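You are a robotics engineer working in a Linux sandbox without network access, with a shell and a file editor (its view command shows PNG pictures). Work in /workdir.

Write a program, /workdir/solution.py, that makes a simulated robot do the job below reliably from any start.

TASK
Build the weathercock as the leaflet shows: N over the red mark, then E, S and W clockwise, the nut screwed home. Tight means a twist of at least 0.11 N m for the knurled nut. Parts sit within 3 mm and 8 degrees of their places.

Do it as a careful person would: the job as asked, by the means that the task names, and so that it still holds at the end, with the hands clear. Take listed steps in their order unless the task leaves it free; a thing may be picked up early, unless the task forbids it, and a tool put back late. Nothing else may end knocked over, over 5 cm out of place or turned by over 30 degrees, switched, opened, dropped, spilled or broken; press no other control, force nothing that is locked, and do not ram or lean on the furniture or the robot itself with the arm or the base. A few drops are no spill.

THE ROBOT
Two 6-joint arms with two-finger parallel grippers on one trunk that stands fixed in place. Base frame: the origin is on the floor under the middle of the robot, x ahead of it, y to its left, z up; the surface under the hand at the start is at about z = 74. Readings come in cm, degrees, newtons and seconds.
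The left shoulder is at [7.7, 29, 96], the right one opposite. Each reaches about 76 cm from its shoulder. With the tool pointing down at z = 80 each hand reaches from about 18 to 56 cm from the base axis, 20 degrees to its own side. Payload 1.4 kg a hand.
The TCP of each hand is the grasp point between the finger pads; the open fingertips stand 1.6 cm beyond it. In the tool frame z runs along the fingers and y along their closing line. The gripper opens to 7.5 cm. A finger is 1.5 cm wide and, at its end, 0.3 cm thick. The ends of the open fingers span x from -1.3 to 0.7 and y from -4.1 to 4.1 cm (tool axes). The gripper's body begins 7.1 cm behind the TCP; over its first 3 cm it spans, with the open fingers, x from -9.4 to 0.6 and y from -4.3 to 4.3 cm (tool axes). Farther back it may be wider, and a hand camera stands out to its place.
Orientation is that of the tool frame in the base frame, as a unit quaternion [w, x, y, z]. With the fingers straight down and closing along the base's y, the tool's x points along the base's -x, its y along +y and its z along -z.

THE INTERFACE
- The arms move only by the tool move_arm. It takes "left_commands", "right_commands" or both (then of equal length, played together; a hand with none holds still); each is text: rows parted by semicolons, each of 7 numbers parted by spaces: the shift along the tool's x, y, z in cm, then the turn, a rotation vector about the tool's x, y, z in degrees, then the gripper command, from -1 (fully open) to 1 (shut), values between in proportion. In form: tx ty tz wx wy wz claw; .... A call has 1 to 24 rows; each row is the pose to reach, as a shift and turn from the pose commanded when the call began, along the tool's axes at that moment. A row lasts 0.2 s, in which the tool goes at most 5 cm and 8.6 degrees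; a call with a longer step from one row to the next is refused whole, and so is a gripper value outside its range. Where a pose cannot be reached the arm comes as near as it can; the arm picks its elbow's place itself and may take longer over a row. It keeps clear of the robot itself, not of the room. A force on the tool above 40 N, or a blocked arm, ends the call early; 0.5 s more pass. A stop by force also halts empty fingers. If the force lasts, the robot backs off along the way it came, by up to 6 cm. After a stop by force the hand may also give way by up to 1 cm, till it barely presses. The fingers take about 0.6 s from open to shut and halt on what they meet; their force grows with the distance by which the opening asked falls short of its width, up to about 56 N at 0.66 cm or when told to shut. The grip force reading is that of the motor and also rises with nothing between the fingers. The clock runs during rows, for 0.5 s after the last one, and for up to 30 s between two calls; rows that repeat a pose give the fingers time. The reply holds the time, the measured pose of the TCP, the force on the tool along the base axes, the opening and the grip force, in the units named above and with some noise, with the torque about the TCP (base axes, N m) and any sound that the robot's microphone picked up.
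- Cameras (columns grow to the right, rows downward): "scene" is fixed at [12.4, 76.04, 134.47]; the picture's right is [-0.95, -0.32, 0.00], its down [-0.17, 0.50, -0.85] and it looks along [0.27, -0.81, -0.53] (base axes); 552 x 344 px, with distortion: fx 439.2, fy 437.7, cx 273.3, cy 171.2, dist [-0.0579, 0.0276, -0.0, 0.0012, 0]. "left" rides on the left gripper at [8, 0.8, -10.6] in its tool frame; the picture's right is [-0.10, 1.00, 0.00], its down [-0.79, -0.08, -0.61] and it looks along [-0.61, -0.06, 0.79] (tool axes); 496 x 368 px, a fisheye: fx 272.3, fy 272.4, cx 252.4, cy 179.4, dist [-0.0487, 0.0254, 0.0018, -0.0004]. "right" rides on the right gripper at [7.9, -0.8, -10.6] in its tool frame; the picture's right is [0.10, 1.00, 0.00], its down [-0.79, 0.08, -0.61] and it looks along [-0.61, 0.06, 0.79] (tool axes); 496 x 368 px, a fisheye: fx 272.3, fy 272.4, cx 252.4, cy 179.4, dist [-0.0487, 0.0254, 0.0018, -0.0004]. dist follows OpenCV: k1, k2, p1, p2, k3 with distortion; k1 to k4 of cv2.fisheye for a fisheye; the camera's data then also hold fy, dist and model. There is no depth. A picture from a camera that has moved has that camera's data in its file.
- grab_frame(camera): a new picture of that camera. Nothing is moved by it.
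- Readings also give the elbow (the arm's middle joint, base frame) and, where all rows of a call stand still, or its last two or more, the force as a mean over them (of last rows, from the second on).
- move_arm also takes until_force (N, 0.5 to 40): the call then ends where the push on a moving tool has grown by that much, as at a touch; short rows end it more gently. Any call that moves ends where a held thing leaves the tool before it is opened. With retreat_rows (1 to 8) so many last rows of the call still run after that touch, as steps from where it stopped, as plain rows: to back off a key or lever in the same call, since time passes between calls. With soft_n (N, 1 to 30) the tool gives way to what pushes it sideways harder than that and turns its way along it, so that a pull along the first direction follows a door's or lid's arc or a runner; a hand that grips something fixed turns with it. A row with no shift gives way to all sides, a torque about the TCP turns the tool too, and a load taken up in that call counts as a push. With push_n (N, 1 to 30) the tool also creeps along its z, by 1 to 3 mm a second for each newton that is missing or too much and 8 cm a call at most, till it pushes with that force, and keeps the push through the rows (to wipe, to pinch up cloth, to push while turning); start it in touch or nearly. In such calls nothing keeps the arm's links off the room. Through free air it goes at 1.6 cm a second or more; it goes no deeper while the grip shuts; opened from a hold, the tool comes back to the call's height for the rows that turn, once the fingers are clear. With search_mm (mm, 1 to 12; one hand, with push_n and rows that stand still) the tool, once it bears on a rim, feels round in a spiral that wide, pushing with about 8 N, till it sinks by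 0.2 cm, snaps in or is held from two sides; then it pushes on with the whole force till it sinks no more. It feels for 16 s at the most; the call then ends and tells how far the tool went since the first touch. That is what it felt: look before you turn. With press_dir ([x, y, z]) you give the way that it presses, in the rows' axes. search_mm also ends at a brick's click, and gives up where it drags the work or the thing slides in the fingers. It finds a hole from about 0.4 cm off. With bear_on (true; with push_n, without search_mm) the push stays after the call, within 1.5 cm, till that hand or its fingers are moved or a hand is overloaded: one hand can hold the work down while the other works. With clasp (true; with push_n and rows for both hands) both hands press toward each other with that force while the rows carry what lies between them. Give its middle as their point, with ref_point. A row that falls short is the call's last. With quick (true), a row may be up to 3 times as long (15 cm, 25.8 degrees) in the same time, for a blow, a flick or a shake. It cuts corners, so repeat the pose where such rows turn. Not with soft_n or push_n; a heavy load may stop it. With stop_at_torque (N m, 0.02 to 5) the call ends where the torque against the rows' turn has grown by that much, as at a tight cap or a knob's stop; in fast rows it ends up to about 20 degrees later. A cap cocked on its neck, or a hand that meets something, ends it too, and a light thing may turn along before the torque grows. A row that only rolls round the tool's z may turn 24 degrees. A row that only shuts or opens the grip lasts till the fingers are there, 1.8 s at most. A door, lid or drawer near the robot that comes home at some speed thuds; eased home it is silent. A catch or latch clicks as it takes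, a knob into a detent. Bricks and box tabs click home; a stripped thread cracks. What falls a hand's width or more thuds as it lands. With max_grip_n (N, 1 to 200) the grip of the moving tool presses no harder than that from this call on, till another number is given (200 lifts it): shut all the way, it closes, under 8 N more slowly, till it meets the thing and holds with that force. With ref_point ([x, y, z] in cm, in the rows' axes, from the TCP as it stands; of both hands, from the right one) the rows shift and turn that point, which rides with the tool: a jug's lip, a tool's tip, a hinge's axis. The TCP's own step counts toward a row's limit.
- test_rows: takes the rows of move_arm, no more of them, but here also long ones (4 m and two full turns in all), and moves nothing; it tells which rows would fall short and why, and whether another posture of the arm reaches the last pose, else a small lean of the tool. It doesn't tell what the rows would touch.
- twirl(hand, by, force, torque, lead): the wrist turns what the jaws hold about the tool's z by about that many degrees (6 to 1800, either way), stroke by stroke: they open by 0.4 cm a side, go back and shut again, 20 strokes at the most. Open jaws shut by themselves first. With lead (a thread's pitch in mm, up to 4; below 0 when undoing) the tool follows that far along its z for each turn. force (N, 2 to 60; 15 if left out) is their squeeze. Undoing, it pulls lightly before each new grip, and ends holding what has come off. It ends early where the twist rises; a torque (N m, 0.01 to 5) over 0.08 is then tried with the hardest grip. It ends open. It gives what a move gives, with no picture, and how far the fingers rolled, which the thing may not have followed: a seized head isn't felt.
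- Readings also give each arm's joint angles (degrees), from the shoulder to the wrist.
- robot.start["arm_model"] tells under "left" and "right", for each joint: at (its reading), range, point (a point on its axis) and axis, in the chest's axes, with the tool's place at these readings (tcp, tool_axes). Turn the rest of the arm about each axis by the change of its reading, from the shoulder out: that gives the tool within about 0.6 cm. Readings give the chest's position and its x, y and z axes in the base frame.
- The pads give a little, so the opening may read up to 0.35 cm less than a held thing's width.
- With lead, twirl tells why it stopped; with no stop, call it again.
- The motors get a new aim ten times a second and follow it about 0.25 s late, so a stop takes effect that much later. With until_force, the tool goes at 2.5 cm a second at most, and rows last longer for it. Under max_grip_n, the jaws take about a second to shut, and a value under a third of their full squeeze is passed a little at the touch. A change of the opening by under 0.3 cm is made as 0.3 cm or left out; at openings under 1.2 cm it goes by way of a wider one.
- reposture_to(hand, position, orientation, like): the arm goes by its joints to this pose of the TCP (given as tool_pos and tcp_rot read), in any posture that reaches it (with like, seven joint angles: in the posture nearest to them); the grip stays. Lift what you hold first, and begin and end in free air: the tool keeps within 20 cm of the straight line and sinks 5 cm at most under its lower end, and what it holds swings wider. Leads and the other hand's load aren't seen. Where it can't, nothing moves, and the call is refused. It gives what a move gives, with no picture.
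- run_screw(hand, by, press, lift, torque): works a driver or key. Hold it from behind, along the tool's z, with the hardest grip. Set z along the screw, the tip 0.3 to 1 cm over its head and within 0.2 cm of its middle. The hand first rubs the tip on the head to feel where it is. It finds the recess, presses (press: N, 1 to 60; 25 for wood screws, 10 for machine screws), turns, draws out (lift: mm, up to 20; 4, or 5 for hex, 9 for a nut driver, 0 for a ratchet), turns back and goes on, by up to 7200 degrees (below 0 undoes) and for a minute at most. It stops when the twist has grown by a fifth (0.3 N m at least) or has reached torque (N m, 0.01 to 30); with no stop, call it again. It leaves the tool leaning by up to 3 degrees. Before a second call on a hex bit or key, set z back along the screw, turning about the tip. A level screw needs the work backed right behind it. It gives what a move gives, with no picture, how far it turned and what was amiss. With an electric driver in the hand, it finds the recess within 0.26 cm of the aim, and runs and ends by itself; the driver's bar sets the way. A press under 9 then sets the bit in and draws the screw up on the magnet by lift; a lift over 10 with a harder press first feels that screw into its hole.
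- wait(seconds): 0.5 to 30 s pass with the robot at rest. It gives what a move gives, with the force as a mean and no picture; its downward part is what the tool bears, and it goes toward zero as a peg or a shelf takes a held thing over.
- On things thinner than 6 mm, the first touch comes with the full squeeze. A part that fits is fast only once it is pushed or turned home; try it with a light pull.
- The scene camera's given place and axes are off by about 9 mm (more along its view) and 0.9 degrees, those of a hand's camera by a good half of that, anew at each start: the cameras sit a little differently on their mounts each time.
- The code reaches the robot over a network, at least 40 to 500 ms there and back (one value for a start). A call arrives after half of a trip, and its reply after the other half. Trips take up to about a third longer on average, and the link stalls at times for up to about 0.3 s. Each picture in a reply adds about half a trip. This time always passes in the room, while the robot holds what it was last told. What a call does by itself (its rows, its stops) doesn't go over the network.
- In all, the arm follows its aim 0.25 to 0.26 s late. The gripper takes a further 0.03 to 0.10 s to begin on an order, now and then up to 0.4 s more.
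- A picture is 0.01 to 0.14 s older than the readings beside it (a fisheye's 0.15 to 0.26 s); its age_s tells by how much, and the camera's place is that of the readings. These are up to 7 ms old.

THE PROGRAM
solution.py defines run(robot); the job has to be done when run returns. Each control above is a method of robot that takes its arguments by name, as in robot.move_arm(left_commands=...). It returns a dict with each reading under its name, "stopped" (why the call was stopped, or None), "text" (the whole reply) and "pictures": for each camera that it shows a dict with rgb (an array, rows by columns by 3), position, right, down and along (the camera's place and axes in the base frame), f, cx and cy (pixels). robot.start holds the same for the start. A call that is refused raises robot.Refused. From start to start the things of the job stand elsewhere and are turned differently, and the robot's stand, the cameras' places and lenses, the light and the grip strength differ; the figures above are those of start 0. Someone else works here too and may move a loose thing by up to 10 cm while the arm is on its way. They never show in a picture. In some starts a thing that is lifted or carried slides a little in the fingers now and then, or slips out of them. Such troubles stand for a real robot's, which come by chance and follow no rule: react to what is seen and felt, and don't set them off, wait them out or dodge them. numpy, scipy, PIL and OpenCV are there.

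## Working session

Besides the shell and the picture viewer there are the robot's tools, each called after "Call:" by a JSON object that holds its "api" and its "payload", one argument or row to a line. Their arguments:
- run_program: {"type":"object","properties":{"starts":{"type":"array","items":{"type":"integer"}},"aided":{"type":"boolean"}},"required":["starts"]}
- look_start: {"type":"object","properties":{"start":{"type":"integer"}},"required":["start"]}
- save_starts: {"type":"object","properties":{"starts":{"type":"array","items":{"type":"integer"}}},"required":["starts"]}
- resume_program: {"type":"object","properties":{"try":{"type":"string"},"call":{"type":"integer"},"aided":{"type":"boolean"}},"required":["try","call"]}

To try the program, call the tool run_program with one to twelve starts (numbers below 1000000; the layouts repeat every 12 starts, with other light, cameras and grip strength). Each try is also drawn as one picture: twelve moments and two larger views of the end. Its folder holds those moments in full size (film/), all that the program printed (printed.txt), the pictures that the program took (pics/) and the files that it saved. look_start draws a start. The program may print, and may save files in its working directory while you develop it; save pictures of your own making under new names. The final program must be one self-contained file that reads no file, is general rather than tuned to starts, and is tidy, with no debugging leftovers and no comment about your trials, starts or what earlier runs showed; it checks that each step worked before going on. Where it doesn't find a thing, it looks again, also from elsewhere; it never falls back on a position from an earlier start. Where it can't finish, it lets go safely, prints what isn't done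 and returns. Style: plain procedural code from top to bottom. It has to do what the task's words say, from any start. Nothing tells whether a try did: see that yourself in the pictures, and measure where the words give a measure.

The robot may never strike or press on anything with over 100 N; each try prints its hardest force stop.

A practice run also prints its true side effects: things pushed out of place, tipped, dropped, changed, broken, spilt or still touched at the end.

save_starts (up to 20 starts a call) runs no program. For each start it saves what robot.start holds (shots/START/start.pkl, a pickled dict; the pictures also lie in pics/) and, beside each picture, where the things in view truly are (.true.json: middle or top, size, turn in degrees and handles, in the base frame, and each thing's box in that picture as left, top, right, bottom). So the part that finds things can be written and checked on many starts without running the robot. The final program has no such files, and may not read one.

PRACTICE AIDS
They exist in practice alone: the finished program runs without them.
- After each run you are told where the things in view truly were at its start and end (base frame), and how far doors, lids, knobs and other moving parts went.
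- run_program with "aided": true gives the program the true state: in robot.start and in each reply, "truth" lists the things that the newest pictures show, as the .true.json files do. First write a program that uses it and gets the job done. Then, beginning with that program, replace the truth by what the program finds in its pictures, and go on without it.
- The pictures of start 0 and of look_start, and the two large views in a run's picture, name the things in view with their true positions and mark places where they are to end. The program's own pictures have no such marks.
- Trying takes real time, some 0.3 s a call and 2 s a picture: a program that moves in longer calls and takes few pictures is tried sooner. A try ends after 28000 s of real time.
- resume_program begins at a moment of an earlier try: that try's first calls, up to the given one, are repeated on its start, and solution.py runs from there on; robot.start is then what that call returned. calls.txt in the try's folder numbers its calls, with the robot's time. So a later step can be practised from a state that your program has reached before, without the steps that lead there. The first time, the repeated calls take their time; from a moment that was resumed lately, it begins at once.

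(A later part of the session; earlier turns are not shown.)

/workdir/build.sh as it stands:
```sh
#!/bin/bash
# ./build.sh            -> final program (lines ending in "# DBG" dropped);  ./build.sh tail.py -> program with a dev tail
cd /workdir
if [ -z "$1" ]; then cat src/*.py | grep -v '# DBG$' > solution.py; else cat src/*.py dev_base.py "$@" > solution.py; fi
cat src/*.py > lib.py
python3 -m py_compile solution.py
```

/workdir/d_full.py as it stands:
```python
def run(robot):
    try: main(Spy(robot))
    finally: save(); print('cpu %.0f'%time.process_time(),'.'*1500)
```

```bash
cd /workdir; cat src/g_paths.py src/j_planning.py
```

```text
# ---------------------------------------------------------------- keeping clear

PARKED = np.array([-35.0, -15, 110, 60, 90, 0])
FOLDED = np.array([-15.0, 130, 20])
SWEEP = np.radians([65, 70, 52, 28, 22, 14])
MARGIN = 2.5
chance = np.random.default_rng(1)


def held_by(hand):
    return next((thing for thing in things.values() if thing["hand"] == hand), None)


def padded(shape):
    """A shape that stands for one with a centimetre more all round."""
    return {**shape, "planes": shape["planes"] - (0, 0, 0, 1), "skin": skin(shape), "radius": shape["radius"] + 1}


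def bulk_of(thing):
    """The shape to keep clear of; the cockerel tips easily, so it is given more room."""
    return padded(thing["shape"]) if thing["name"] == "cockerel" else thing["shape"]


def bulk_of_arm(hand):
    """The shapes, with their poses, of an arm that stands still."""
    return [(padded(shape), pose) for shape, pose in robot_pieces({hand: arms[hand]["stance"]})]


def obstacles_for(hand):
    """The shapes, with their poses, that an arm has to keep clear of."""
    return ([(bulk_of(thing), place_of(thing)) for thing in things.values() if thing["hand"] != hand]
            + [(TRUNK, np.eye(4))] + bulk_of_arm(OTHER[hand]))


def load_of(hand):
    """The shape that a hand holds, with its pose in the tool's frame, or None."""
    held = held_by(hand)
    return held and (held["shape"], held["pose"])


def separation(movers, obstacles, enough=8.0):
    """The least distance between two lists of shapes with their poses, as far as it is less than enough."""
    middles = np.array([carry(pose, shape["middle"]) for shape, pose in obstacles])
    radii = np.array([shape["radius"] for shape, _ in obstacles])
    for mover in movers:
        apart = length(middles - carry(mover[1], mover[0]["middle"])) - radii - mover[0]["radius"]
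        for k in np.flatnonzero(apart < enough):
            (small, small_pose), (large, large_pose) = sorted([mover, obstacles[k]], key=lambda item: item[0]["radius"])
            pose = inverse(large_pose) @ small_pose
            if outside(large, carry(pose, small["middle"][None]))[0] < enough + small["radius"]:
                enough = min(enough, outside(large, carry(pose, skin(small))).min())
    return enough


def height_of(shape, pose):
    """How far a shape's lowest corner is above the table."""
    return (shape["corners"] @ pose[2, :3]).min() + pose[2, 3] - TABLE


def clearance(hand, q, obstacles, gap=None, load=None, floor=True):
    """How far the arm at readings q, with its load (shape and pose in the tool's frame), is from touching."""
    frames = arms[hand]["stand"] @ chain(hand, q + arms[hand]["offset"])
    movers = [(gripper(arms[hand]["gap"] if gap is None else gap), frames[6])]
    movers += [(load[0], frames[6] @ load[1])] if load else []
    least = separation(movers, [(LINKS[1], frames[1])], min(height_of(*mover) for mover in movers) if floor else 8.0)
    return separation(movers + [(LINKS[k], frames[k]) for k in (2, 3)], obstacles, min(least, 8.0))


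def find_path(hand, goal, margin):
    """Corners of a clear way through the joints to the goal, or None. Near its ends it may pass closer to things."""
    start, obstacles, load = arms[hand]["q"], obstacles_for(hand), load_of(hand)
    ends = [(q, clearance(hand, q, obstacles, load=load) - 0.2) for q in (start, goal)]

    def free(a, b, enough=None):
        span, done = abs(b - a) @ SWEEP, 0.0
        while done < span:
            q = a + (b - a) * done / span
            needed = min(room + 0.08 * abs(q - end) @ SWEEP for end, room in ends) if enough is None else enough
            spare = clearance(hand, q, obstacles, load=load) - min(margin, needed)
            if spare < 0:
                return False
            done += 1.5 * spare + 1.5
        return True

    def straightened(path):
        corners = [0]
        while corners[-1] < len(path) - 1:
            first = corners[-1]
            corners.append(next(k for k in range(len(path) - 1, first, -1) if k == first + 1 or free(path[first], path[k])))
        return [path[k] for k in corners]

    if free(start, goal):
        return [start, goal]
    trees = [[[start]], [[goal]]]
    for (tree, (end, room)), height in itertools.product(zip(trees, ends), (4, 9, 15)):
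        q = readings_for(hand, shift(0, 0, height) @ true_chain(hand, end)[6])
        if joint_room(hand, q) > 2 and free(q, tree[-1][-1], room):
            tree.append(tree[-1] + [q])
    for out, back in itertools.product(*trees):
        if free(out[-1], back[-1]):
            return straightened(out + back[::-1])
    for attempt in range(1500):
        own, other = trees[attempt % 2], trees[1 - attempt % 2]
        wish = start + (goal - start) * chance.random()
        wish[1:4] += (FOLDED - wish[1:4]) * max(0.0, chance.uniform(-0.5, 1))
        wish += chance.normal(size=6) * (8 + attempt / 15)
        branch = min(own, key=lambda path: abs(path[-1] - wish) @ SWEEP)
        q = branch[-1] + (wish - branch[-1]) * min(1, chance.uniform(8, 32) / (abs(wish - branch[-1]) @ SWEEP))
        if joint_room(hand, q) > 2 and free(q, branch[-1]):
            own.append(branch + [q])
            meeting = min(other, key=lambda path: abs(path[-1] - q) @ SWEEP)
            if free(q, meeting[-1]):
                return straightened((own[-1] + meeting[::-1])[::1 - 2 * (attempt % 2)])
    return None


def run_along(hand, corners):
    """Runs along a way through the joints, slowly at its corners and near things."""
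    take_stance(hand, np.zeros(6))
    obstacles, path = obstacles_for(hand), [corners[0]]
    for a, b in zip(corners, corners[1:]):
        span, done = max(1.2 * abs(b - a).max(), abs(b - a) @ SWEEP), 0.0
        while done < span:
            room = max(0.0, clearance(hand, path[-1], obstacles, load=load_of(hand)))
            done = min(span, done + min(8.0, 0.8 + 1.5 * room, 0.8 + 0.7 * done, 0.5 + 0.45 * (span - done)))
            path.append(a + (b - a) * done / span)
    follow(hand, path)
    learn_bias(hand, 0.6)


def travel(hand, goal):
    """Takes the arm to the joint readings by a clear way, sending the other arm off first if it is in the way."""
    hindered = clearance(hand, goal, bulk_of_arm(OTHER[hand]), floor=False) < MARGIN
    corners = None if hindered else find_path(hand, goal, MARGIN)
    if corners is None and goal is not PARKED:
        park(OTHER[hand])
    corners = corners or find_path(hand, goal, MARGIN) or find_path(hand, goal, MARGIN / 2)
    if corners is None:
        raise Failed("no clear way for the %s arm" % hand)
    run_along(hand, corners)


def approach(hand, pose, opening):
    """Takes the empty hand to a pose, where it is to have that opening; on the way it is as narrow as it can be."""
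    if opening < arms[hand]["opening"]:
        grip(hand, opening)
    travel(hand, readings_for(hand, pose))
    if opening > arms[hand]["opening"]:
        grip(hand, opening)


def park(hand):
    if abs(arms[hand]["q"] - PARKED).max() > 3:
        travel(hand, PARKED)


# ---------------------------------------------------------------- planning grasps

SEATS = {"large ball": 2.4, "hub": 7.0, "small ball": 10.0, "ring": 13.2, "arrow": 14.0, "nut": 17.3, "cockerel": 17.75}
BEARINGS = {"N": 180, "E": 90, "S": 0, "W": -90, "arrow": -70, "cockerel": -70}
SPINDLE, PEG, LIFT, ABOVE, BACK_OFF = 19.6, 1.6, 4.0, 2.0, 5.0
ROD, BREAST = (3.0, 0, 0.8), (0, 0, 5.2)
# Where on the fingers a thing may be held, as x and z of the tool, and what that costs.
PINCHES = [(-0.1, 0.2, 0), (0.05, 0.7, 0.2), (0.15, 1.05, 0.8), (0.35, 1.33, 3.0), (-0.1, 1.3, 3.0)]
UPRIGHT, ENDWISE = [turn("x", 90), turn("x", -90)], [turn("z", 90), turn("z", -90)]
known_grasps = {}


def spins(step, end=360):
    return [turn("z", angle) for angle in range(0, end, step)]


# For each part: the points to hold it by, the closing lines there, its width, and what that costs.
ARM_HOLDS = [((2.2, 0, 0.8), UPRIGHT, 0.5, 0.5), (ROD, UPRIGHT, 0.5, 1), ((4.0, 0, 0.8), UPRIGHT, 0.5, 2.5),
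             ((0, 0, 0.8), spins(180), 1.6, 0), ((0, 0, 0), UPRIGHT, 3.2, 0), (ROD, spins(180), 0.5, 4),
             ((0, 0, -0.8), ENDWISE, 1.0, 3)] + [((0, side * y, z), ENDWISE, 1.6, 5) for side in (-1, 1)
                                                for y, z in ((0.45, 0.1), (0.76, 0.8), (0.45, 1.5))]
HOLDS = {"large ball": [((0, 0, 2.3), spins(360), 5.3, 0)], "small ball": [((0, 0, 1.6), spins(360), 3.7, 0)],
         "ring": [((0, 0, 0.53), spins(360), 2.4, 0)], "nut": [((0, 0, 0.7), spins(360), 2.8, 0)],
         "hub": [((0, 0, 2.55), spins(45, 90), 2.6, 0), ((0, 0, 2.55), spins(9, 90), 2.6, 8)],
         "arrow": [((0, 0, 1.2), [spin], 2.4, 5 * spin[0, 1] ** 2) for spin in spins(15)]
         + [((0, 0, 2.1), spins(30), 2.4, 6)] + [((x, 0, 1.2), UPRIGHT, 0.5, 8) for x in (-3, 3)],
         "cockerel": [((0, 0, 1.1), spins(30), 3.2, 1), (BREAST, spins(180), 1.0, 0)],
         **dict.fromkeys(LETTERS, ARM_HOLDS)}


def grasps_of(name):
    """The ways to hold a part: the tool's pose in its frame, the point held, the width there and the cost.

    Each also tells from how far back the hand comes, and how much wider than usual it opens.
    """
    if name not in known_grasps:
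        points, known_grasps[name] = skin(SHAPES[name]), []
        manner = {"back": BACK_OFF * (1 + (name == "cockerel")), "wider": 1.5 * (name in ("arrow", "cockerel"))}
        for point, axes, width, cost in HOLDS[name]:
            for axis, angle, (x, z, extra) in itertools.product(axes, range(0, 360, 2 if name in ROUND else 4), PINCHES):
                pose = shift(*point) @ axis @ turn("y", angle) @ shift(-x, 0, -z)
                if (outside(gripper(width + 0.5), carry(inverse(pose), points)).min() > 0.14
                        and outside(gripper(width + 1.0), carry(shift(0, 0, 2) @ inverse(pose), points)).min() > 0.14):
                    known_grasps[name].append({"pose": pose, "point": point, "width": width, "cost": cost + extra, **manner})
    return known_grasps[name]


def mark_tried(name, grasp):
    """Makes a grasp and those like it dearer, so that another is chosen if the part has to be taken again."""
    for other in grasps_of(name):
        other["cost"] += 4 * (abs(other["pose"] - grasp["pose"]).max() < 0.3)


def symmetries(name):
    """The turns about its axis that leave a part as it is."""
    return spins(10 if name in ROUND else 90 if name == "hub" else 360)


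def seats_of(name):
    """The poses in which a part is built in, and what each costs."""
    foot = things["foot"]["pose"]
    if name in LETTERS:
        hub = place_of(things["hub"]) if things["hub"]["on"] else foot @ shift(0, 0, SEATS["hub"])
        sockets = [hub @ spin @ shift(SOCKET_OUT, 0, 1.6) for spin in symmetries("hub")]
        return [(max(sockets, key=lambda socket: socket[:3, 0] @ (foot @ turn("z", BEARINGS[name]))[:3, 0]), 0)]
    seat = foot @ shift(0, 0, SEATS[name]) @ turn("z", BEARINGS.get(name, 0))
    if name in BEARINGS:
        return [(seat @ spin, 30 * (k > 0)) for k, spin in enumerate(spins(30))]
    return [(seat @ spin, 0) for spin in symmetries(name)]


def entry_height(name):
    """How far above its seat a part begins to go on."""
    return PEG if name in LETTERS else SPINDLE - SEATS[name]


def free_spots(name):
    """The emptiest spot in each of some patches of the table near the robot."""
    others = [sample_points(thing) for thing in things.values() if thing["name"] != name and not thing["hand"]]
    others = np.vstack(others + [carry(things["foot"]["pose"], lathe((10, 0)))])
    spots = []
    for x, y in itertools.product((28, 38), (-28, -14, 0, 14, 28)):
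        patch = np.array(list(itertools.product(np.arange(x, x + 10, 1.5), np.arange(y - 6, y + 7, 1.5))))
        room = length(patch[:, None] - others[:, :2]).min(1)
        spots.append((room.max(), patch[room.argmax()]))
    return [spot for room, spot in sorted(spots, key=lambda item: abs(item[1][1]) / 4 - min(item[0], 12))[:7]]


def start_stations(thing):
    """The pose of a lying part, and those into which the shutting fingers would turn it if they came askew."""
    name, pose = thing["name"], thing["pose"]
    stations = [{"kind": "start", "group": "start", "pose": pose @ spin, "cost": 0} for spin in symmetries(name)]
    if name in LETTERS and abs(pose[2, 1]) > 0.9:
        point, skews, cost = ROD, (25, 40, 50, 60), 0.12
    elif name == "cockerel" and pose[2, 2] > 0.9:
        point, skews, cost = BREAST, (12, 20, 28, 36, 44), 0.5
    else:
        return stations
    return stations + [{"kind": "skew", "group": "start", "pose": about(carry(pose, point), turn("z", side * skew)) @ pose,
                        "point": point, "cost": 3 + cost * skew} for skew in skews for side in (-1, 1)]


def rest_stations(name):
    """Poses in which a part may be put down for a new grasp; those that look the same form a group."""
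    stations, period = [], 360 // len(symmetries(name))
    for underside, cost in ({"back": 0, "front": 0, "end": 2} if name in LETTERS else {"base": 0}).items():
        rest = rest_pose(name, underside)
        stations += [{"kind": "rest", "group": (underside, k, yaw % period * (name not in ROUND)), "cost": cost,
                      "pose": shift(*spot) @ turn("z", yaw) @ rest}
                     for k, spot in enumerate(free_spots(name)) for yaw in range(0, 360, 18)]
    return stations


def opening_for(grasp, kind):
    """How wide the fingers open round a part."""
    spare = {"skew": 3.0 if grasp["point"] == ROD else 6.0, "seat": 1.0}.get(kind, 1.4)
    return min(WIDEST, grasp["width"] + spare + grasp["wider"])


def rise_from(name, kind):
    return entry_height(name) + ABOVE if kind == "seat" else LIFT


def reach_costs(hand, name, stations, grasps):
    """For each station and grasp what the arm's posture costs there and above; endless where it cannot be had."""
    tools, points = np.array([grasp["pose"] for grasp in grasps]), np.array([grasp["point"] for grasp in grasps])
    corners = np.vstack([PALM_SHAPE["corners"], *finger_pieces(2.5)[:2]])
    grace = np.array([grasp.get("grace", 0) for grasp in grasps])
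    costs = np.full((len(stations), len(grasps)), np.inf)
    for row, station in zip(costs, stations):
        upward = station["pose"][2] @ tools
        allowed = (upward[:, 2] < 0.1) & ((abs(upward[:, 1]) < 0.3) | (station["kind"] == "seat"))
        allowed &= (points == station.get("point", points)).all(1)
        allowed[allowed] = (upward[allowed, :3] @ corners.T).min(1) + upward[allowed, 3] > TABLE + 0.08 - grace[allowed]
        poses = station["pose"] @ tools[allowed]
        ends = np.array([poses, shift(0, 0, rise_from(name, station["kind"])) @ poses, poses @ shift(0, 0, -grasps[0]["back"])])
        readings = rough_readings(hand, ends)
        room, stretch = joint_room(hand, readings).min(0), np.maximum(0, STRAIGHT + 32 - readings[..., 2].min(0))
        needed = {"rest": 8, "seat": 5}.get(station["kind"], 1.5) - 10 * grace[allowed]
        row[allowed] = np.where(room > needed, 12 / np.maximum(room, 1) + (stretch / 4) ** 2, np.inf)
        row += station["cost"]
    return costs + [5 + grasp["cost"] / 2 for grasp in grasps]


def room_at(hand, thing, station, grasp, obstacles):
    """The least clearance while the open hand comes to a station or leaves it, and while it lifts or lowers the part.

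    A grasp that is yet to be made must leave room at the seat for the part to have swung a little between the pads.
    """
    name, kind, pose = thing["name"], station["kind"], station["pose"] @ grasp["pose"]
    gap, rise = opening_for(grasp, kind), rise_from(name, kind)
    itself = [(thing["shape"], thing["pose"] if kind == "skew" else station["pose"])]
    steps = [(pose @ shift(0, 0, -back), gap, itself) for back in np.arange(0, grasp["back"] + 0.1, BACK_OFF / 3)]
    steps += [(shift(0, 0, height) @ pose, grasp["width"], []) for height in np.linspace(rise, 1.5, math.ceil(rise / 2))]
    grace = grasp.get("grace", 0)
    if kind == "seat" and not grace:
        held_at = carry(inverse(grasp["pose"]), grasp["point"])
        steps += [(pose @ about(held_at, turn("y", swing)), grasp["width"], []) for swing in (-4, 4)]
    least = 3 * height_of(gripper(gap), pose) - 0.15 + 3 * grace
    if kind in ("rest", "skew"):
        least = min(least, separation([(thing["shape"], station["pose"])], obstacles) - (0.2 if kind == "skew" else 1.5))
    for step, gap, more in steps:
        q = rough_readings(hand, step)
        if least < 0.1 or joint_room(hand, q) < 1:
            return -1.0
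        least = min(least, clearance(hand, q, obstacles + more, gap, floor=False) + grace)
    return least


def present_grasp(thing):
    """The grasp in which a part is held now; since it is measured, it needs less margin."""
    return {**thing["grasp"], "pose": inverse(thing["pose"]), "grace": 0.35}


def cheapest_chain(thing, stations, obstacles, most):
    """Searches the graph of stations and grasps, testing for room only along the ways that look best."""
    grasps = grasps_of(thing["name"]) + ([present_grasp(thing)] if thing["hand"] else [])
    costs = np.array([reach_costs(hand, thing["name"], stations, grasps) for hand in HANDS])
    if thing["hand"]:
        costs[1 - HANDS.index(thing["hand"]), :, -1] = np.inf
        costs[:, [thing["regrasp"] and station["kind"] == "seat" for station in stations], -1] = np.inf
    hands, at, held = np.nonzero(costs < np.inf)
    weights, tested = costs[hands, at, held], np.zeros(len(at), bool)
    groups = list(dict.fromkeys(["start", "goal"] + [station["group"] for station in stations]))
    members = [len(stations) + groups.index(station["group"]) for station in stations]
    first_hold = len(stations) + len(groups)
    holds, size = first_hold + hands * len(grasps) + held, first_hold + 2 * len(grasps)
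    start = first_hold + (HANDS.index(thing["hand"]) + 1) * len(grasps) - 1 if thing["hand"] else len(stations)
    goal = len(stations) + 1
    for _ in range(300):
        graph = sparse.csr_matrix((np.r_[weights, np.full(len(stations), 0.001)],
                                   (np.r_[at, :len(stations)], np.r_[holds, members])), (size, size))
        (come, go), (before, _) = sparse.csgraph.dijkstra(graph, False, [start, goal], True)
        if come[goal] > most:
            return None
        nodes = [goal]
        while nodes[0] != start:
            nodes.insert(0, before[nodes[0]])
        chosen = [k for a, b in zip(nodes, nodes[1:]) for k in np.flatnonzero((at == min(a, b)) & (holds == max(a, b)))]
        if tested[chosen].all():
            return [(HANDS[hands[k]], grasps[held[k]], stations[at[k]]) for k in chosen]
        through = weights + np.minimum(come[at] + go[holds], come[holds] + go[at])
        for k in chosen:
            rivals = np.flatnonzero(~tested & (at == at[k]) & (through < come[goal] + 6))
            for rival in [] if tested[k] else [k, *rivals[np.argsort(through[rivals])[:15]]]:
                if not tested[rival]:
                    room = room_at(HANDS[hands[rival]], thing, stations[at[rival]], grasps[held[rival]], obstacles)
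                    weights[rival] += max(0, 0.4 / room - 0.8) if room >= 0.1 else 1e4
                    tested[rival] = True
                    if room >= 0.3:
                        break
    return None


def loose_parts(but):
    return [things[name] for name in PARTS if not things[name]["on"] and name != but]


def obstacles_to(name, built=(), alone=False):
    """What is in the way of a part's handling once the parts in built are in their seats; alone, no loose part is."""
    return [(bulk_of(other), seats_of(key)[0][0] if key in built else place_of(other)) for key, other in things.items()
            if key != name and (key in built or other["on"] or key not in PARTS or not alone)] + [(TRUNK, np.eye(4))]


def plan(thing, obstacles, shun=None):
    """The grasps that bring a part to its seat, as a list of (hand, grasp, station), or None.

    With a list of shapes to shun, the part is only brought aside, to a spot clear of these.
    """
    name = thing["name"]
    starts = [] if thing["hand"] else start_stations(thing)
    if shun is not None:
        rests = [rest for rest in rest_stations(name) if not shun or separation([(thing["shape"], rest["pose"])], shun) > 3]
        return cheapest_chain(thing, starts + [{**rest, "group": "goal"} for rest in rests], obstacles, 100)
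    seats = [{"kind": "seat", "group": "goal", "pose": seat, "cost": cost} for seat, cost in seats_of(name)]
    return (cheapest_chain(thing, starts + seats, obstacles, 15 if thing["hand"] else 21)
            or cheapest_chain(thing, starts + seats + rest_stations(name), obstacles, 100))
```

```bash
cd /workdir; cat src/h_calibration.py src/i_finding.py
```

```text
# ---------------------------------------------------------------- calibration

MAP_CORNER, MAP_STEP, MAP_SIZE = np.array([12.0, -70.0]), 0.125, (1120, 656)
ARM_SPREAD = np.r_[[3.0] * 6, 0.01, 0.02, 0.04, 0.2, 0.3, 0.2, 0.01, 0.01, 0.01, 0.07, 0.07, 0.05, [0.35] * 3, [0.8] * 3]
STAND_SPREAD = np.array([0.001, 0.001, 1.0, 1.0, 1.0, 0.001])
SURVEY = [(29, -14, 116, 48, 100, 7), (67, -11, 144, -10, 142, 108), (1, 46, 41, 73, 94, 100), (3, 3, 140, -11, 30, 111),
          (-70, 4, 125, 76, 40, 57), (23, 44, 40, 75, 88, 4), (43, 42, 47, 60, 91, 12), (55, -6, 146, -10, 148, -84),
          (30, 26, 91, 74, 139, -85), (51, 19, 111, 78, 158, 9), (24, 27, 71, 79, 100, -96), (9, -4, 109, 54, 67, -107),
          (-32, 3, 135, -23, 51, -107)]


def map_points(cells, height=TABLE):
    """The places of cells (column, row) of the table's map."""
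    flat = MAP_CORNER + MAP_STEP * np.asarray(cells, float)[..., ::-1]
    return np.concatenate([flat, np.full(flat.shape[:-1] + (1,), height)], -1)


def map_pixels(view, height=TABLE):
    """For each cell of the map its pixel in the view, and whether the view shows it well."""
    points = map_points(np.dstack(np.meshgrid(np.arange(3.5, MAP_SIZE[0], 8), np.arange(3.5, MAP_SIZE[1], 8))), height)
    rays = points - view["camera"][:3, 3]
    good = ((length(rays) < 65) & (unit(rays)[..., 2] < -0.35)).astype(np.uint8)
    pixels = cv2.resize(project(view, points).astype(np.float32), MAP_SIZE, interpolation=cv2.INTER_LINEAR)
    good = cv2.resize(good, MAP_SIZE, interpolation=cv2.INTER_NEAREST)
    return pixels, (good > 0) & (sample(view["clear"], pixels) > 0.5)


def table_grain(view):
    """The view laid flat on the table: its fine pattern, where that is valid, and where the table is bare."""
    pixels, good = map_pixels(view)
    colour = np.log(cv2.remap(view["rgb"], pixels, None, cv2.INTER_CUBIC).astype(np.float32) + 12)
    smooth = cv2.blur(colour, (7, 7))
    usual = np.median(smooth[good][::7], 0) if good.any() else np.zeros(3)
    off = smooth - usual.astype(np.float32)
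    foreign = (abs(off[..., 0] - off[..., 2]) > 0.25) | (abs(off[..., 1]) > 0.6)
    grain = colour[..., 0] - cv2.blur(cv2.blur(colour[..., 0], (13, 13)), (13, 13))
    return (grain, cv2.erode(good.astype(np.uint8), np.ones((25, 25), np.uint8), borderValue=0) > 0,
            cv2.dilate(foreign.astype(np.uint8), np.ones((27, 27), np.uint8)) == 0)


def grain_spots(grain, good, bare, lines):
    """The most telling spot in each patch of the map, and how well it is fixed in each direction.

    Plain lines count only if asked for and only on the bare table.
    """
    smooth = cv2.GaussianBlur(grain, (0, 0), 1)
    along_x, along_y = np.gradient(smooth)
    xx, xy, yy = (cv2.GaussianBlur(product, (0, 0), 4) for product in (along_x ** 2, along_x * along_y, along_y ** 2))
    mean, half = (xx + yy) / 2, np.hypot((xx - yy) / 2, xy)
    worth = good * np.where(bare & lines, mean - 0.9 * half, (mean - half) * (half < 0.8 * mean))
    spots = []
    for top, left in itertools.product(range(0, MAP_SIZE[1], 28), range(0, MAP_SIZE[0], 28)):
        _, best, _, (x, y) = cv2.minMaxLoc(worth[top:top + 28, left:left + 28])
        if best > 1e-5:
            x, y = x + left, y + top
            patch = np.stack([part[max(0, y - 10):y + 11, max(0, x - 10):x + 11].ravel() for part in (along_x, along_y)])
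            strength, ways = np.linalg.eigh(patch @ patch.T)
            share = strength[0] / strength[1]
            spots.append((x, y, ways.T * [[math.sqrt(share) * (share > 0.08)], [1]]))
    return spots


def best_match(patch, window, firm):
    """How far from the window's middle the patch fits, or None if no place stands out."""
    scores = cv2.matchTemplate(window, patch, cv2.TM_CCOEFF_NORMED)
    half = len(scores) // 2
    if not firm[0].any():
        sideways = np.tensordot([-firm[1, 1], firm[1, 0]], np.mgrid[-half:half + 1, -half:half + 1], 1)
        scores[abs(sideways) > 1.5] -= 1
    _, best, _, (x, y) = cv2.minMaxLoc(scores)
    if best < 0.75 or min(x, y) < 1 or max(x, y) > 2 * half - 1:
        return None
    scores[max(0, y - 3):y + 4, max(0, x - 3):x + 4] = -1
    if scores.max() > best - 0.08:
        return None
    found = window[y:y + 21, x:x + 21]
    patch, found = ((part - part.mean()) / part.std() for part in (patch, found))
    slopes = np.stack([part.ravel() for part in np.gradient((patch + found) / 2)], 1)
    normal = slopes.T @ slopes
    fine = np.linalg.solve(normal + 0.01 * np.trace(normal) * np.eye(2), slopes.T @ (patch - found).ravel())
    return np.array([x, y]) - half + np.clip(fine[::-1], -1, 1)


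def match_grain(views, search, across):
    """Pairs of pixels in two views that show the same spot on the table or on a thing that lies there."""
    flats = [table_grain(view) for view in views]
    reach, matches, bare_spots = 10 + search, {}, []
    for i, (grain, good, bare) in enumerate(flats):
        for x, y, firm in grain_spots(grain, good, bare, search < 12):
            if min(x, y, MAP_SIZE[0] - 1 - x, MAP_SIZE[1] - 1 - y) < reach:
                continue
            bare_spots.append(bare[y, x])
            for j, (other, other_good, _) in enumerate(flats):
                if j != i and other_good[y, x] and (across or views[j]["hand"] == views[i]["hand"]):
                    off = best_match(grain[y - 10:y + 11, x - 10:x + 11],
                                     other[y - reach:y + reach + 1, x - reach:x + reach + 1], firm)
                    if off is not None and other_good[y + round(off[1]), x + round(off[0])]:
                        matches.setdefault((i, j), []).append(((x, y), (x, y) + off, len(bare_spots) - 1, firm))
    for (i, j), found in matches.items():
        first, second, spot, firm = (np.array(column) for column in zip(*found))
        matches[i, j] = project(views[i], map_points(first)), project(views[j], map_points(second)), spot, firm
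    return matches, np.array(bare_spots)


def spot_moves(view, pixels, heights):
    """The spots behind pixels, and how they move with the camera's shift and turn."""
    spots = cast(view, pixels, TABLE + heights)
    rays = spots - view["camera"][:3, 3]
    flat = np.eye(3)[:2] - (rays[:, :2] / rays[:, 2:])[:, :, None] * [0, 0, 1]
    return spots[:, :2], np.concatenate([flat, np.radians(np.cross(rays[:, None], flat))], 2)


def calibration_moves(views):
    """How each camera moves with its arm's 24 constants, with the robot's stand and with the play of its joints."""
    moves = np.zeros((6 * len(views), 54 + 6 * len(views)))
    for i, view in enumerate(views):
        hand, eye, rows = view["hand"], view["camera"][:3, 3], slice(6 * i, 6 * i + 6)
        stance = view["stances"][hand]
        joints, torque = jacobian(hand, stance["frames"], eye), weight_torque(hand, stance["q"])
        first = 24 * HANDS.index(hand)
        moves[rows, first:first + 24] = np.hstack([joints, joints * torque, joints * np.tanh(torque / 0.03),
                                                   np.kron(np.eye(2), view["camera"][:3, :3])])
        moves[rows, 48:54] = np.eye(6)
        moves[6 * i:6 * i + 3, 51:54] = np.radians(np.cross(np.eye(3), eye - (0, 0, TABLE))).T
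        moves[rows, 54 + 6 * i:60 + 6 * i] = joints
    return moves


def adjust(views, matches, bare, state, coarse):
    """Fits the arms' constants so that the matched spots fall together; gives the share of them that does."""
    spread = np.r_[ARM_SPREAD, ARM_SPREAD, STAND_SPREAD, np.tile(JOINT_PLAY, len(views))]
    heights, count = np.zeros(len(bare)), 6 * len(views)
    for scale in np.r_[np.geomspace(coarse, 0.04, 12), [0.04] * 4]:
        normal, pull, misses = np.zeros((count, count)), np.zeros(count), []
        coupling = np.zeros((len(bare), count))
        own = np.where(bare, 1 / scale ** 2 / (1 + (heights / 0.15) ** 2) ** 2, 0) + 0.2
        own_pull = -own * heights
        for (i, j), (first, second, spot, firm) in matches.items():
            a, a_moves = spot_moves(views[i], first, heights[spot])
            b, b_moves = spot_moves(views[j], second, heights[spot])
            miss = firm @ (a - b)[:, :, None]
            misses.append(length(miss[:, :, 0]))
            weight = (1 / (1 + (misses[-1] / scale) ** 2) / (2 * scale))[:, None, None]
            miss, moves = weight * miss, weight * firm @ np.concatenate([a_moves, -b_moves], 2)
            lift = -moves[:, :, 2:3] - moves[:, :, 8:9]
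            index = np.r_[6 * i:6 * i + 6, 6 * j:6 * j + 6]
            normal[np.ix_(index, index)] += np.einsum("nka,nkb->ab", moves, moves)
            pull[index] -= (moves * miss).sum((0, 1))
            coupling[np.ix_(spot, index)] += (lift * moves).sum(1)
            own[spot] += (lift ** 2).sum((1, 2))
            own_pull[spot] -= (lift * miss).sum((1, 2))
        normal -= coupling.T / own @ coupling
        pull -= coupling.T @ (own_pull / own)
        moves = calibration_moves(views)
        step = np.linalg.solve(moves.T @ normal @ moves + np.diag(spread ** -2), moves.T @ pull - state / spread ** 2)
        heights = np.clip(heights + (own_pull - coupling @ (moves @ step)) / own, -3, 10)
        state += step
        for arm, change in zip(arms.values(), step[:48].reshape(2, 4, 6)):
            arm["offset"] += change[0]
            arm["flex"] += change[1]
            arm["slack"] += change[2]
            arm["mount"] = arm["mount"] @ twist(change[3])
            arm["stand"] = about((0, 0, TABLE), twist(step[48:54])) @ arm["stand"]
        for view, play in zip(views, state[54:].reshape(-1, 6)):
            view["stances"][view["hand"]]["play"] = play
            place_view(view)
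    return np.mean(np.concatenate(misses) < 0.06)


def clear_pixels(view):
    """A mask of the pixels that the robot itself does not cover."""
    columns, rows = view["lens"]["size"]
    rays = to_rays(view["lens"], np.dstack(np.meshgrid(np.arange(1.5, columns, 4), np.arange(1.5, rows, 4))))
    reach, _ = first_hits(robot_pieces(view["stances"]), view["camera"][:3, 3], carry(view["camera"], 30 * rays.reshape(-1, 3)))
    clear = np.isinf(reach).reshape(rays.shape[:2]) & (rays[..., 2] > 0.5)
    return cv2.erode(cv2.resize(clear.astype(np.uint8), (columns, rows)), np.ones((13, 13), np.uint8))


def table_colour(view):
    """The usual colour of the table in a view from high above it."""
    pixels = project(view, map_points(np.dstack(np.meshgrid(np.arange(100, 1020, 8), np.arange(80, 520, 8)))))
    return np.median(sample(view["rgb"], pixels)[in_picture(view, pixels) & (sample(view["clear"], pixels) > 0.5)], 0)


def align_fingers(hand, views):
    """The table cannot tell a turn of the last joint from one of the camera about it; the fingers' outline can."""
    fingers = {**new_thing("nut", np.eye(4), hand), "shape": fingers_shape(arms[hand]["gap"]), "pivot": -WRIST_TO_TOOL[:3, 3]}
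    fit([loosen(fingers, 0, (0, 0, 2))], [view for view in views if view["hand"] == hand], play=False)
    arms[hand]["offset"][5] -= SIDE[hand] * untwist(fingers["pose"])[5]
    arms[hand]["mount"] = inverse(fingers["pose"]) @ arms[hand]["mount"]


def look_round(scatter=0.0):
    """Views of the whole table from many postures, high above anything on it; scatter varies the postures."""
    things["unknown"] = new_thing("unknown", shift(0, 0, TABLE))
    views = []
    try:
        for hand in HANDS:
            park(OTHER[hand])
            for usual in SURVEY:
                q = usual + scatter * chance.uniform(-1, 1, 6)
                safe = joint_room(hand, q) > 5 and clearance(hand, q, obstacles_for(hand)) > MARGIN
                travel(hand, q if safe else np.array(usual, float))
                views.append(look(hand))
                views[-1]["clear"] = clear_pixels(views[-1])
                views[-1]["table"] = table_colour(views[-1])
            arms[hand]["table"] = np.median([view["table"] for view in views if view["hand"] == hand], 0)
    finally:
        del things["unknown"]
    return views


def calibrate(views):
    """Works out from views of the table where the hands and their cameras truly are."""
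    state = np.zeros(54 + 6 * len(views))
    for search, across, coarse in ((24, False, 3), (32, True, 3), (10, True, 0.3)):
        share = adjust(views, *match_grain(views, search, across), state, coarse)
    if share < 0.4:
        raise Failed("the views of the table do not agree, so the arms are not calibrated")
    for hand in HANDS:
        align_fingers(hand, views)
        take_stance(hand, np.zeros(6))
    for view in views:
        place_view(view)
    link["calibrated"] = True


# ---------------------------------------------------------------- finding things on the table

COLOURS = {"table": ((-0.01, -0.01, 0), (0.05, 0.06, 0.25)), "shadow": ((-0.07, -0.09, -0.6), (0.05, 0.06, 0.4)),
           "black": ((0.12, 0.07, -1.0), (0.05, 0.06, 0.35)), "gold": ((0.3, 0.95, -0.1), (0.12, 0.28, 0.45)),
           "copper": ((0.66, 0.53, -0.8), (0.15, 0.15, 0.5)), "white": ((0.1, 0.12, 0.5), (0.05, 0.06, 0.18)),
           "red": ((1.0, 0.18, -0.5), (0.2, 0.12, 0.3)), "wood": ((0.21, 0.33, 0.3), (0.07, 0.08, 0.3))}
LAYERS = np.array([0.3, 0.8, 1.4, 2.1, 3.0, 4.2, 6.0, 8.0])
CELL = 3 * MAP_STEP
PLAINLY_THERE = 1.2
UNDERSIDES = {"base": (0, 0, -1), "back": (0, -1, 0), "front": (0, 1, 0), "end": (-1, 0, 0)}
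YAWS = {"leaflet": range(-30, 31, 3), "hub": range(0, 88, 22)}
PARTS = ["large ball", "hub", "N", "E", "S", "W", "small ball", "ring", "arrow", "nut", "cockerel"]
TIPPING = ("large ball", "small ball", "arrow", "cockerel")
ROUND = ("large ball", "small ball", "ring", "nut")


def rest_pose(name, underside):
    """How a thing lies on the table with that side down, its middle over the origin."""
    shape = SHAPES[name]
    faces = ConvexHull(shape["corners"]).equations
    face = max(faces, key=lambda face: face[:3] @ UNDERSIDES[underside] / -(face[:3] @ shape["middle"] + face[3]))
    pose = np.eye(4)
    pose[:3, :3] = Rotation.align_vectors([(0, 0, -1)], [face[:3]])[0].as_matrix()
    pose[:3, 3] = *-carry(pose, shape["middle"])[:2], TABLE - face[3]
    return pose


def materials_of(view, colours):
    """For an array of a view's colours how likely each material is, judged against the colour of the table."""
    tint = np.log((colours + 12) / (view["table"] + 12)) @ np.array([(1, -1, 0), (0, 1, -1), (0, 1, 0)]).T
    odds = np.stack([(1 + (((tint - mean) / spread) ** 2).sum(-1) / 6) ** -5 for mean, spread in COLOURS.values()], -1)
    return (odds / (odds.sum(-1, keepdims=True) + 0.001)).astype(np.float32)


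def material_cells(views):
    """How surely each cell above the table holds each material: bare table speaks against it, other things less so."""
    places, votes = map_points(np.dstack(np.meshgrid(*(np.arange(1, size, 3) for size in MAP_SIZE)))), 0
    for view in views:
        likely, layers = materials_of(view, cv2.GaussianBlur(view["rgb"].astype(np.float32), (0, 0), 0.6)), []
        near = (30 / length(places - view["camera"][:3, 3])).astype(np.float32) ** 3
        for height in LAYERS:
            pixels, good = (grid[1::3, 1::3] for grid in map_pixels(view, TABLE + height))
            layers.append(sample(likely, pixels) * (good * near)[..., None])
        votes = votes + np.array(layers)
    total = votes.sum(3, keepdims=True)
    against = 0.75 * votes[..., :2].sum(3, keepdims=True) + 0.25 * total + 0.05
    return votes / (against + 0.75 * votes)


def rub_out(cells, thing):
    """Takes a thing that is known out of the cells."""
    layer, row, column = np.nonzero(cells[..., 2:].max(3) > 0.15)
    points = map_points(np.c_[column, row] * 3 + 1) + np.outer(LAYERS[layer], (0, 0, 1))
    points = carry(inverse(place_of(thing)), points)
    near = np.flatnonzero(length(points - thing["shape"]["middle"]) < thing["shape"]["radius"] + 1)
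    near = near[outside(thing["shape"], points[near]) < 0.5]
    cells[layer[near], row[near], column[near]] = 0


def probes(name, rest):
    """Points in and just outside a resting thing, each with its layer, its material's number and its weight."""
    shape = SHAPES[name]
    corners = carry(rest, shape["corners"])
    layers = chance.choice(np.flatnonzero(LAYERS < corners[:, 2].max() - TABLE + 1), 12000)
    points = np.c_[chance.uniform(corners.min(0)[:2] - 1.5, corners.max(0)[:2] + 1.5, (12000, 2)), TABLE + LAYERS[layers]]
    beyond = np.maximum.reduceat(shape["planes"][:, :3] @ carry(inverse(rest), points).T + shape["planes"][:, 3:], shape["first"])
    chosen, weights, kinds = [], [], []
    for kind in sorted(set(shape["material"]) & set(COLOURS)):
        own = beyond[shape["material"] == kind].min(0)
        for group, weight in ((own < 0.05, 1), ((beyond.min(0) > 0.4) & (own < 1.2), -0.7)):
            members = np.flatnonzero(group)[:120]
            chosen += list(members)
            weights += [weight / len(members) for _ in members]
            kinds += [list(COLOURS).index(kind)] * len(members)
    return points[chosen, :2], layers[chosen], np.array(kinds), np.array(weights) / len(set(kinds))


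def likely_poses(name, undersides, cells, count=4):
    """The poses on the table in which a thing best explains the cells, with their scores."""
    found = []
    for underside in undersides:
        rest = rest_pose(name, underside)
        points, layers, kinds, weights = probes(name, rest)
        inner = np.flatnonzero((weights > 0) & (kinds == np.bincount(kinds[weights > 0]).argmax()))
        anchor = inner[length(points[inner]).argmin()]
        seeds = np.argwhere(cells[layers[anchor], :, :, kinds[anchor]] > 0.35)
        seeds = seeds[::1 + len(seeds) // 2500]
        for yaw in [0] if name in ROUND and underside == "base" else YAWS.get(name, range(0, 360, 6)):
            spots = seeds[:, None] + np.rint((points - points[anchor]) @ turn("z", yaw)[:2, :2].T / CELL).astype(int)
            rows, columns = np.clip(spots, 0, np.subtract(cells.shape[1:3], 1)).transpose(2, 0, 1)
            scores = cells[layers, rows, columns, kinds] @ weights
            for k in np.argsort(-scores)[:40]:
                found.append((scores[k], shift(*map_points(seeds[k, ::-1] * 3 + 1, 0)) @ turn("z", yaw)
                              @ shift(*-points[anchor]) @ rest))
    best = []
    for score, pose in sorted(found, key=lambda item: -item[0])[:600]:
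        if len(best) < count and all(differ(pose, other, 1.5, 21) for _, other in best):
            best.append((score, pose))
    return best


def share_seen(view, points, scene):
    """The share of points that a view shows with nothing in front."""
    eye = view["camera"][:3, 3]
    return np.mean(in_picture(view, project(view, points), 15) & (first_hits(scene, eye, points)[0] > 0.99))


def sample_points(thing):
    points = skin(thing["shape"])
    return carry(place_of(thing), points[::1 + len(points) // 25])


def best_views(thing, views, count=8):
    others, points = [other for other in things.values() if other["name"] != thing["name"]], sample_points(thing)
    return sorted(views, key=lambda view: length(view["camera"][:3, 3] - points.mean(0))
                  / (0.01 + share_seen(view, points, scene_of(view, others))))[:count]


def on_table(thing, shifts=0.5, yaw=6.0):
    """Lets a fit move the thing as it might lie on the table, or as it might lean on something there."""
    rise, tilt = (0.4, 10) if thing.get("leans") else (0.03, 0.8 / thing["shape"]["radius"])
    return loosen(thing, (shifts, shifts, rise), (tilt, tilt, yaw))


def likeness(thing, views):
    """How well the pictures show the thing's brightest material just where it should be, from -1 to 1.

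    Where too little of that is in sight, the support of its outline stands in.
    """
    kind = next(kind for kind in ("red", "gold", "copper", "white", "wood") if kind in thing["shape"]["material"])
    others = [other for other in things.values() if other["name"] != thing["name"]]
    corners = np.vstack([piece for piece, made in zip(thing["shape"]["pieces"], thing["shape"]["material"]) if made == kind])
    expected, seen = [], []
    for view in views:
        eye, pose = view["camera"][:3, 3], thing_pose(thing, view["stances"])
        box = project(view, carry(pose, corners))
        step = max(1, np.ptp(box, axis=0).max() / 50)
        pixels = np.dstack(np.meshgrid(*(np.arange(low - 3 * step, high + 3 * step, step) for low, high in zip(box.min(0), box.max(0)))))
        ends = carry(view["camera"], to_rays(view["lens"], pixels).reshape(-1, 3) * length(carry(pose, corners.mean(0)) - eye))
        own, made = first_hits([(thing["shape"], pose)], eye, ends)
        other, other_made = first_hits(scene_of(view, others), eye, ends)
        valid = in_picture(view, pixels).ravel() & (other > np.minimum(own, 1.05)) & (made != "steel")
        valid &= (other_made != kind) | (own < other)
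        expected.append(cv2.GaussianBlur((made == kind).reshape(pixels.shape[:2]).astype(float), (0, 0), 0.6).ravel()[valid])
        seen.append(materials_of(view, sample(view["rgb"], pixels))[..., list(COLOURS).index(kind)].ravel()[valid])
    expected, seen = np.concatenate(expected), np.concatenate(seen)
    if min(expected.sum(), (1 - expected).sum()) < 20:
        return thing["support"]
    return np.corrcoef(expected, seen + 0.02 * chance.normal(size=len(seen)))[0, 1]


def is_lost(thing):
    return place_of(thing)[2, 3] < 0


def lose(name):
    """Notes that a thing's place is not known."""
    things[name] = new_thing(name, shift(0, 0, -1000))


def worth(thing, views):
    """How well a thing that was just fitted to the views suits them."""
    return thing["support"] + 2 * likeness(thing, views)


def is_there(thing, views):
    """Whether a thing that was just fitted to the views plainly shows in them, by its outline or by its colours."""
    return thing["support"] > 0.62 or worth(thing, views) > PLAINLY_THERE


def find(names, cells, views, fallen):
    """Finds those of some things of like build that are lost, the surest first; fallen ones may lie in more ways."""
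    undersides = ["back", "front", "base"] if names[0] in LETTERS or fallen and names[0] in TIPPING else ["base"]
    undersides += ["end"] * (fallen and names[0] in LETTERS)
    names, found = [name for name in names if is_lost(things[name]) and not things[name]["on"]], []
    for name in names:
        for score, pose in likely_poses(name, undersides, cells, 2 + 2 * len(names) + len(undersides) // 2 + 6 * fallen):
            for leans in (False, True)[:1 + (fallen and name in PARTS)]:
                thing = on_table({**new_thing(name, pose), "leans": leans}, 0.3 + SHAPES[name]["radius"] / 15)
                chosen = best_views(thing, views)
                fit([thing], chosen, things.values(), (24, 12, 6, 3) if name == "leaflet" else (8, 4, 3), play=False)
                found.append((score + worth(thing, chosen) - 0.2 * leans, thing))
    link["cands"] = found  # DBG
    for score, thing in sorted(found, key=lambda item: -item[0]):
        middles = [carry(other["pose"], other["pivot"]) for other in [thing] + [things[name] for name in names]]
        if is_lost(things[thing["name"]]) and length(np.array(middles[1:]) - middles[0]).min() > 1.5 and score > PLAINLY_THERE:
            things[thing["name"]] = thing
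            rub_out(cells, thing)
            say("found", thing["name"], middles[0], "%.2f" % score, "leans" * thing["leans"], "up", thing["pose"][2, :3], truth_all(thing["name"]))  # DBG


def survey(views, fallen=False):
    """Makes sure of the things that are known, and looks for the others."""
    cells = material_cells(views)
    for name, thing in list(things.items()):
        if not is_lost(thing) and not thing["on"]:
            chosen = best_views(thing, views)
            fit([on_table(thing, 0.2, 3)], chosen, things.values(), play=False)
            say("known", name, "%.2f" % worth(thing, chosen))  # DBG
            if not is_there(thing, chosen):
                lose(name)
    for thing in things.values():
        rub_out(cells, thing)
    for name in ("foot", "leaflet", "rack", "hub", "arrow", "cockerel", "large ball", "small ball", "letters", "nut", "ring"):
        find(list(LETTERS) if name == "letters" else [name], cells, views, fallen)
```

```bash
cd /workdir; ./build.sh d_full.py; cp -r src src_ctx8
```

```text
(no output)
```

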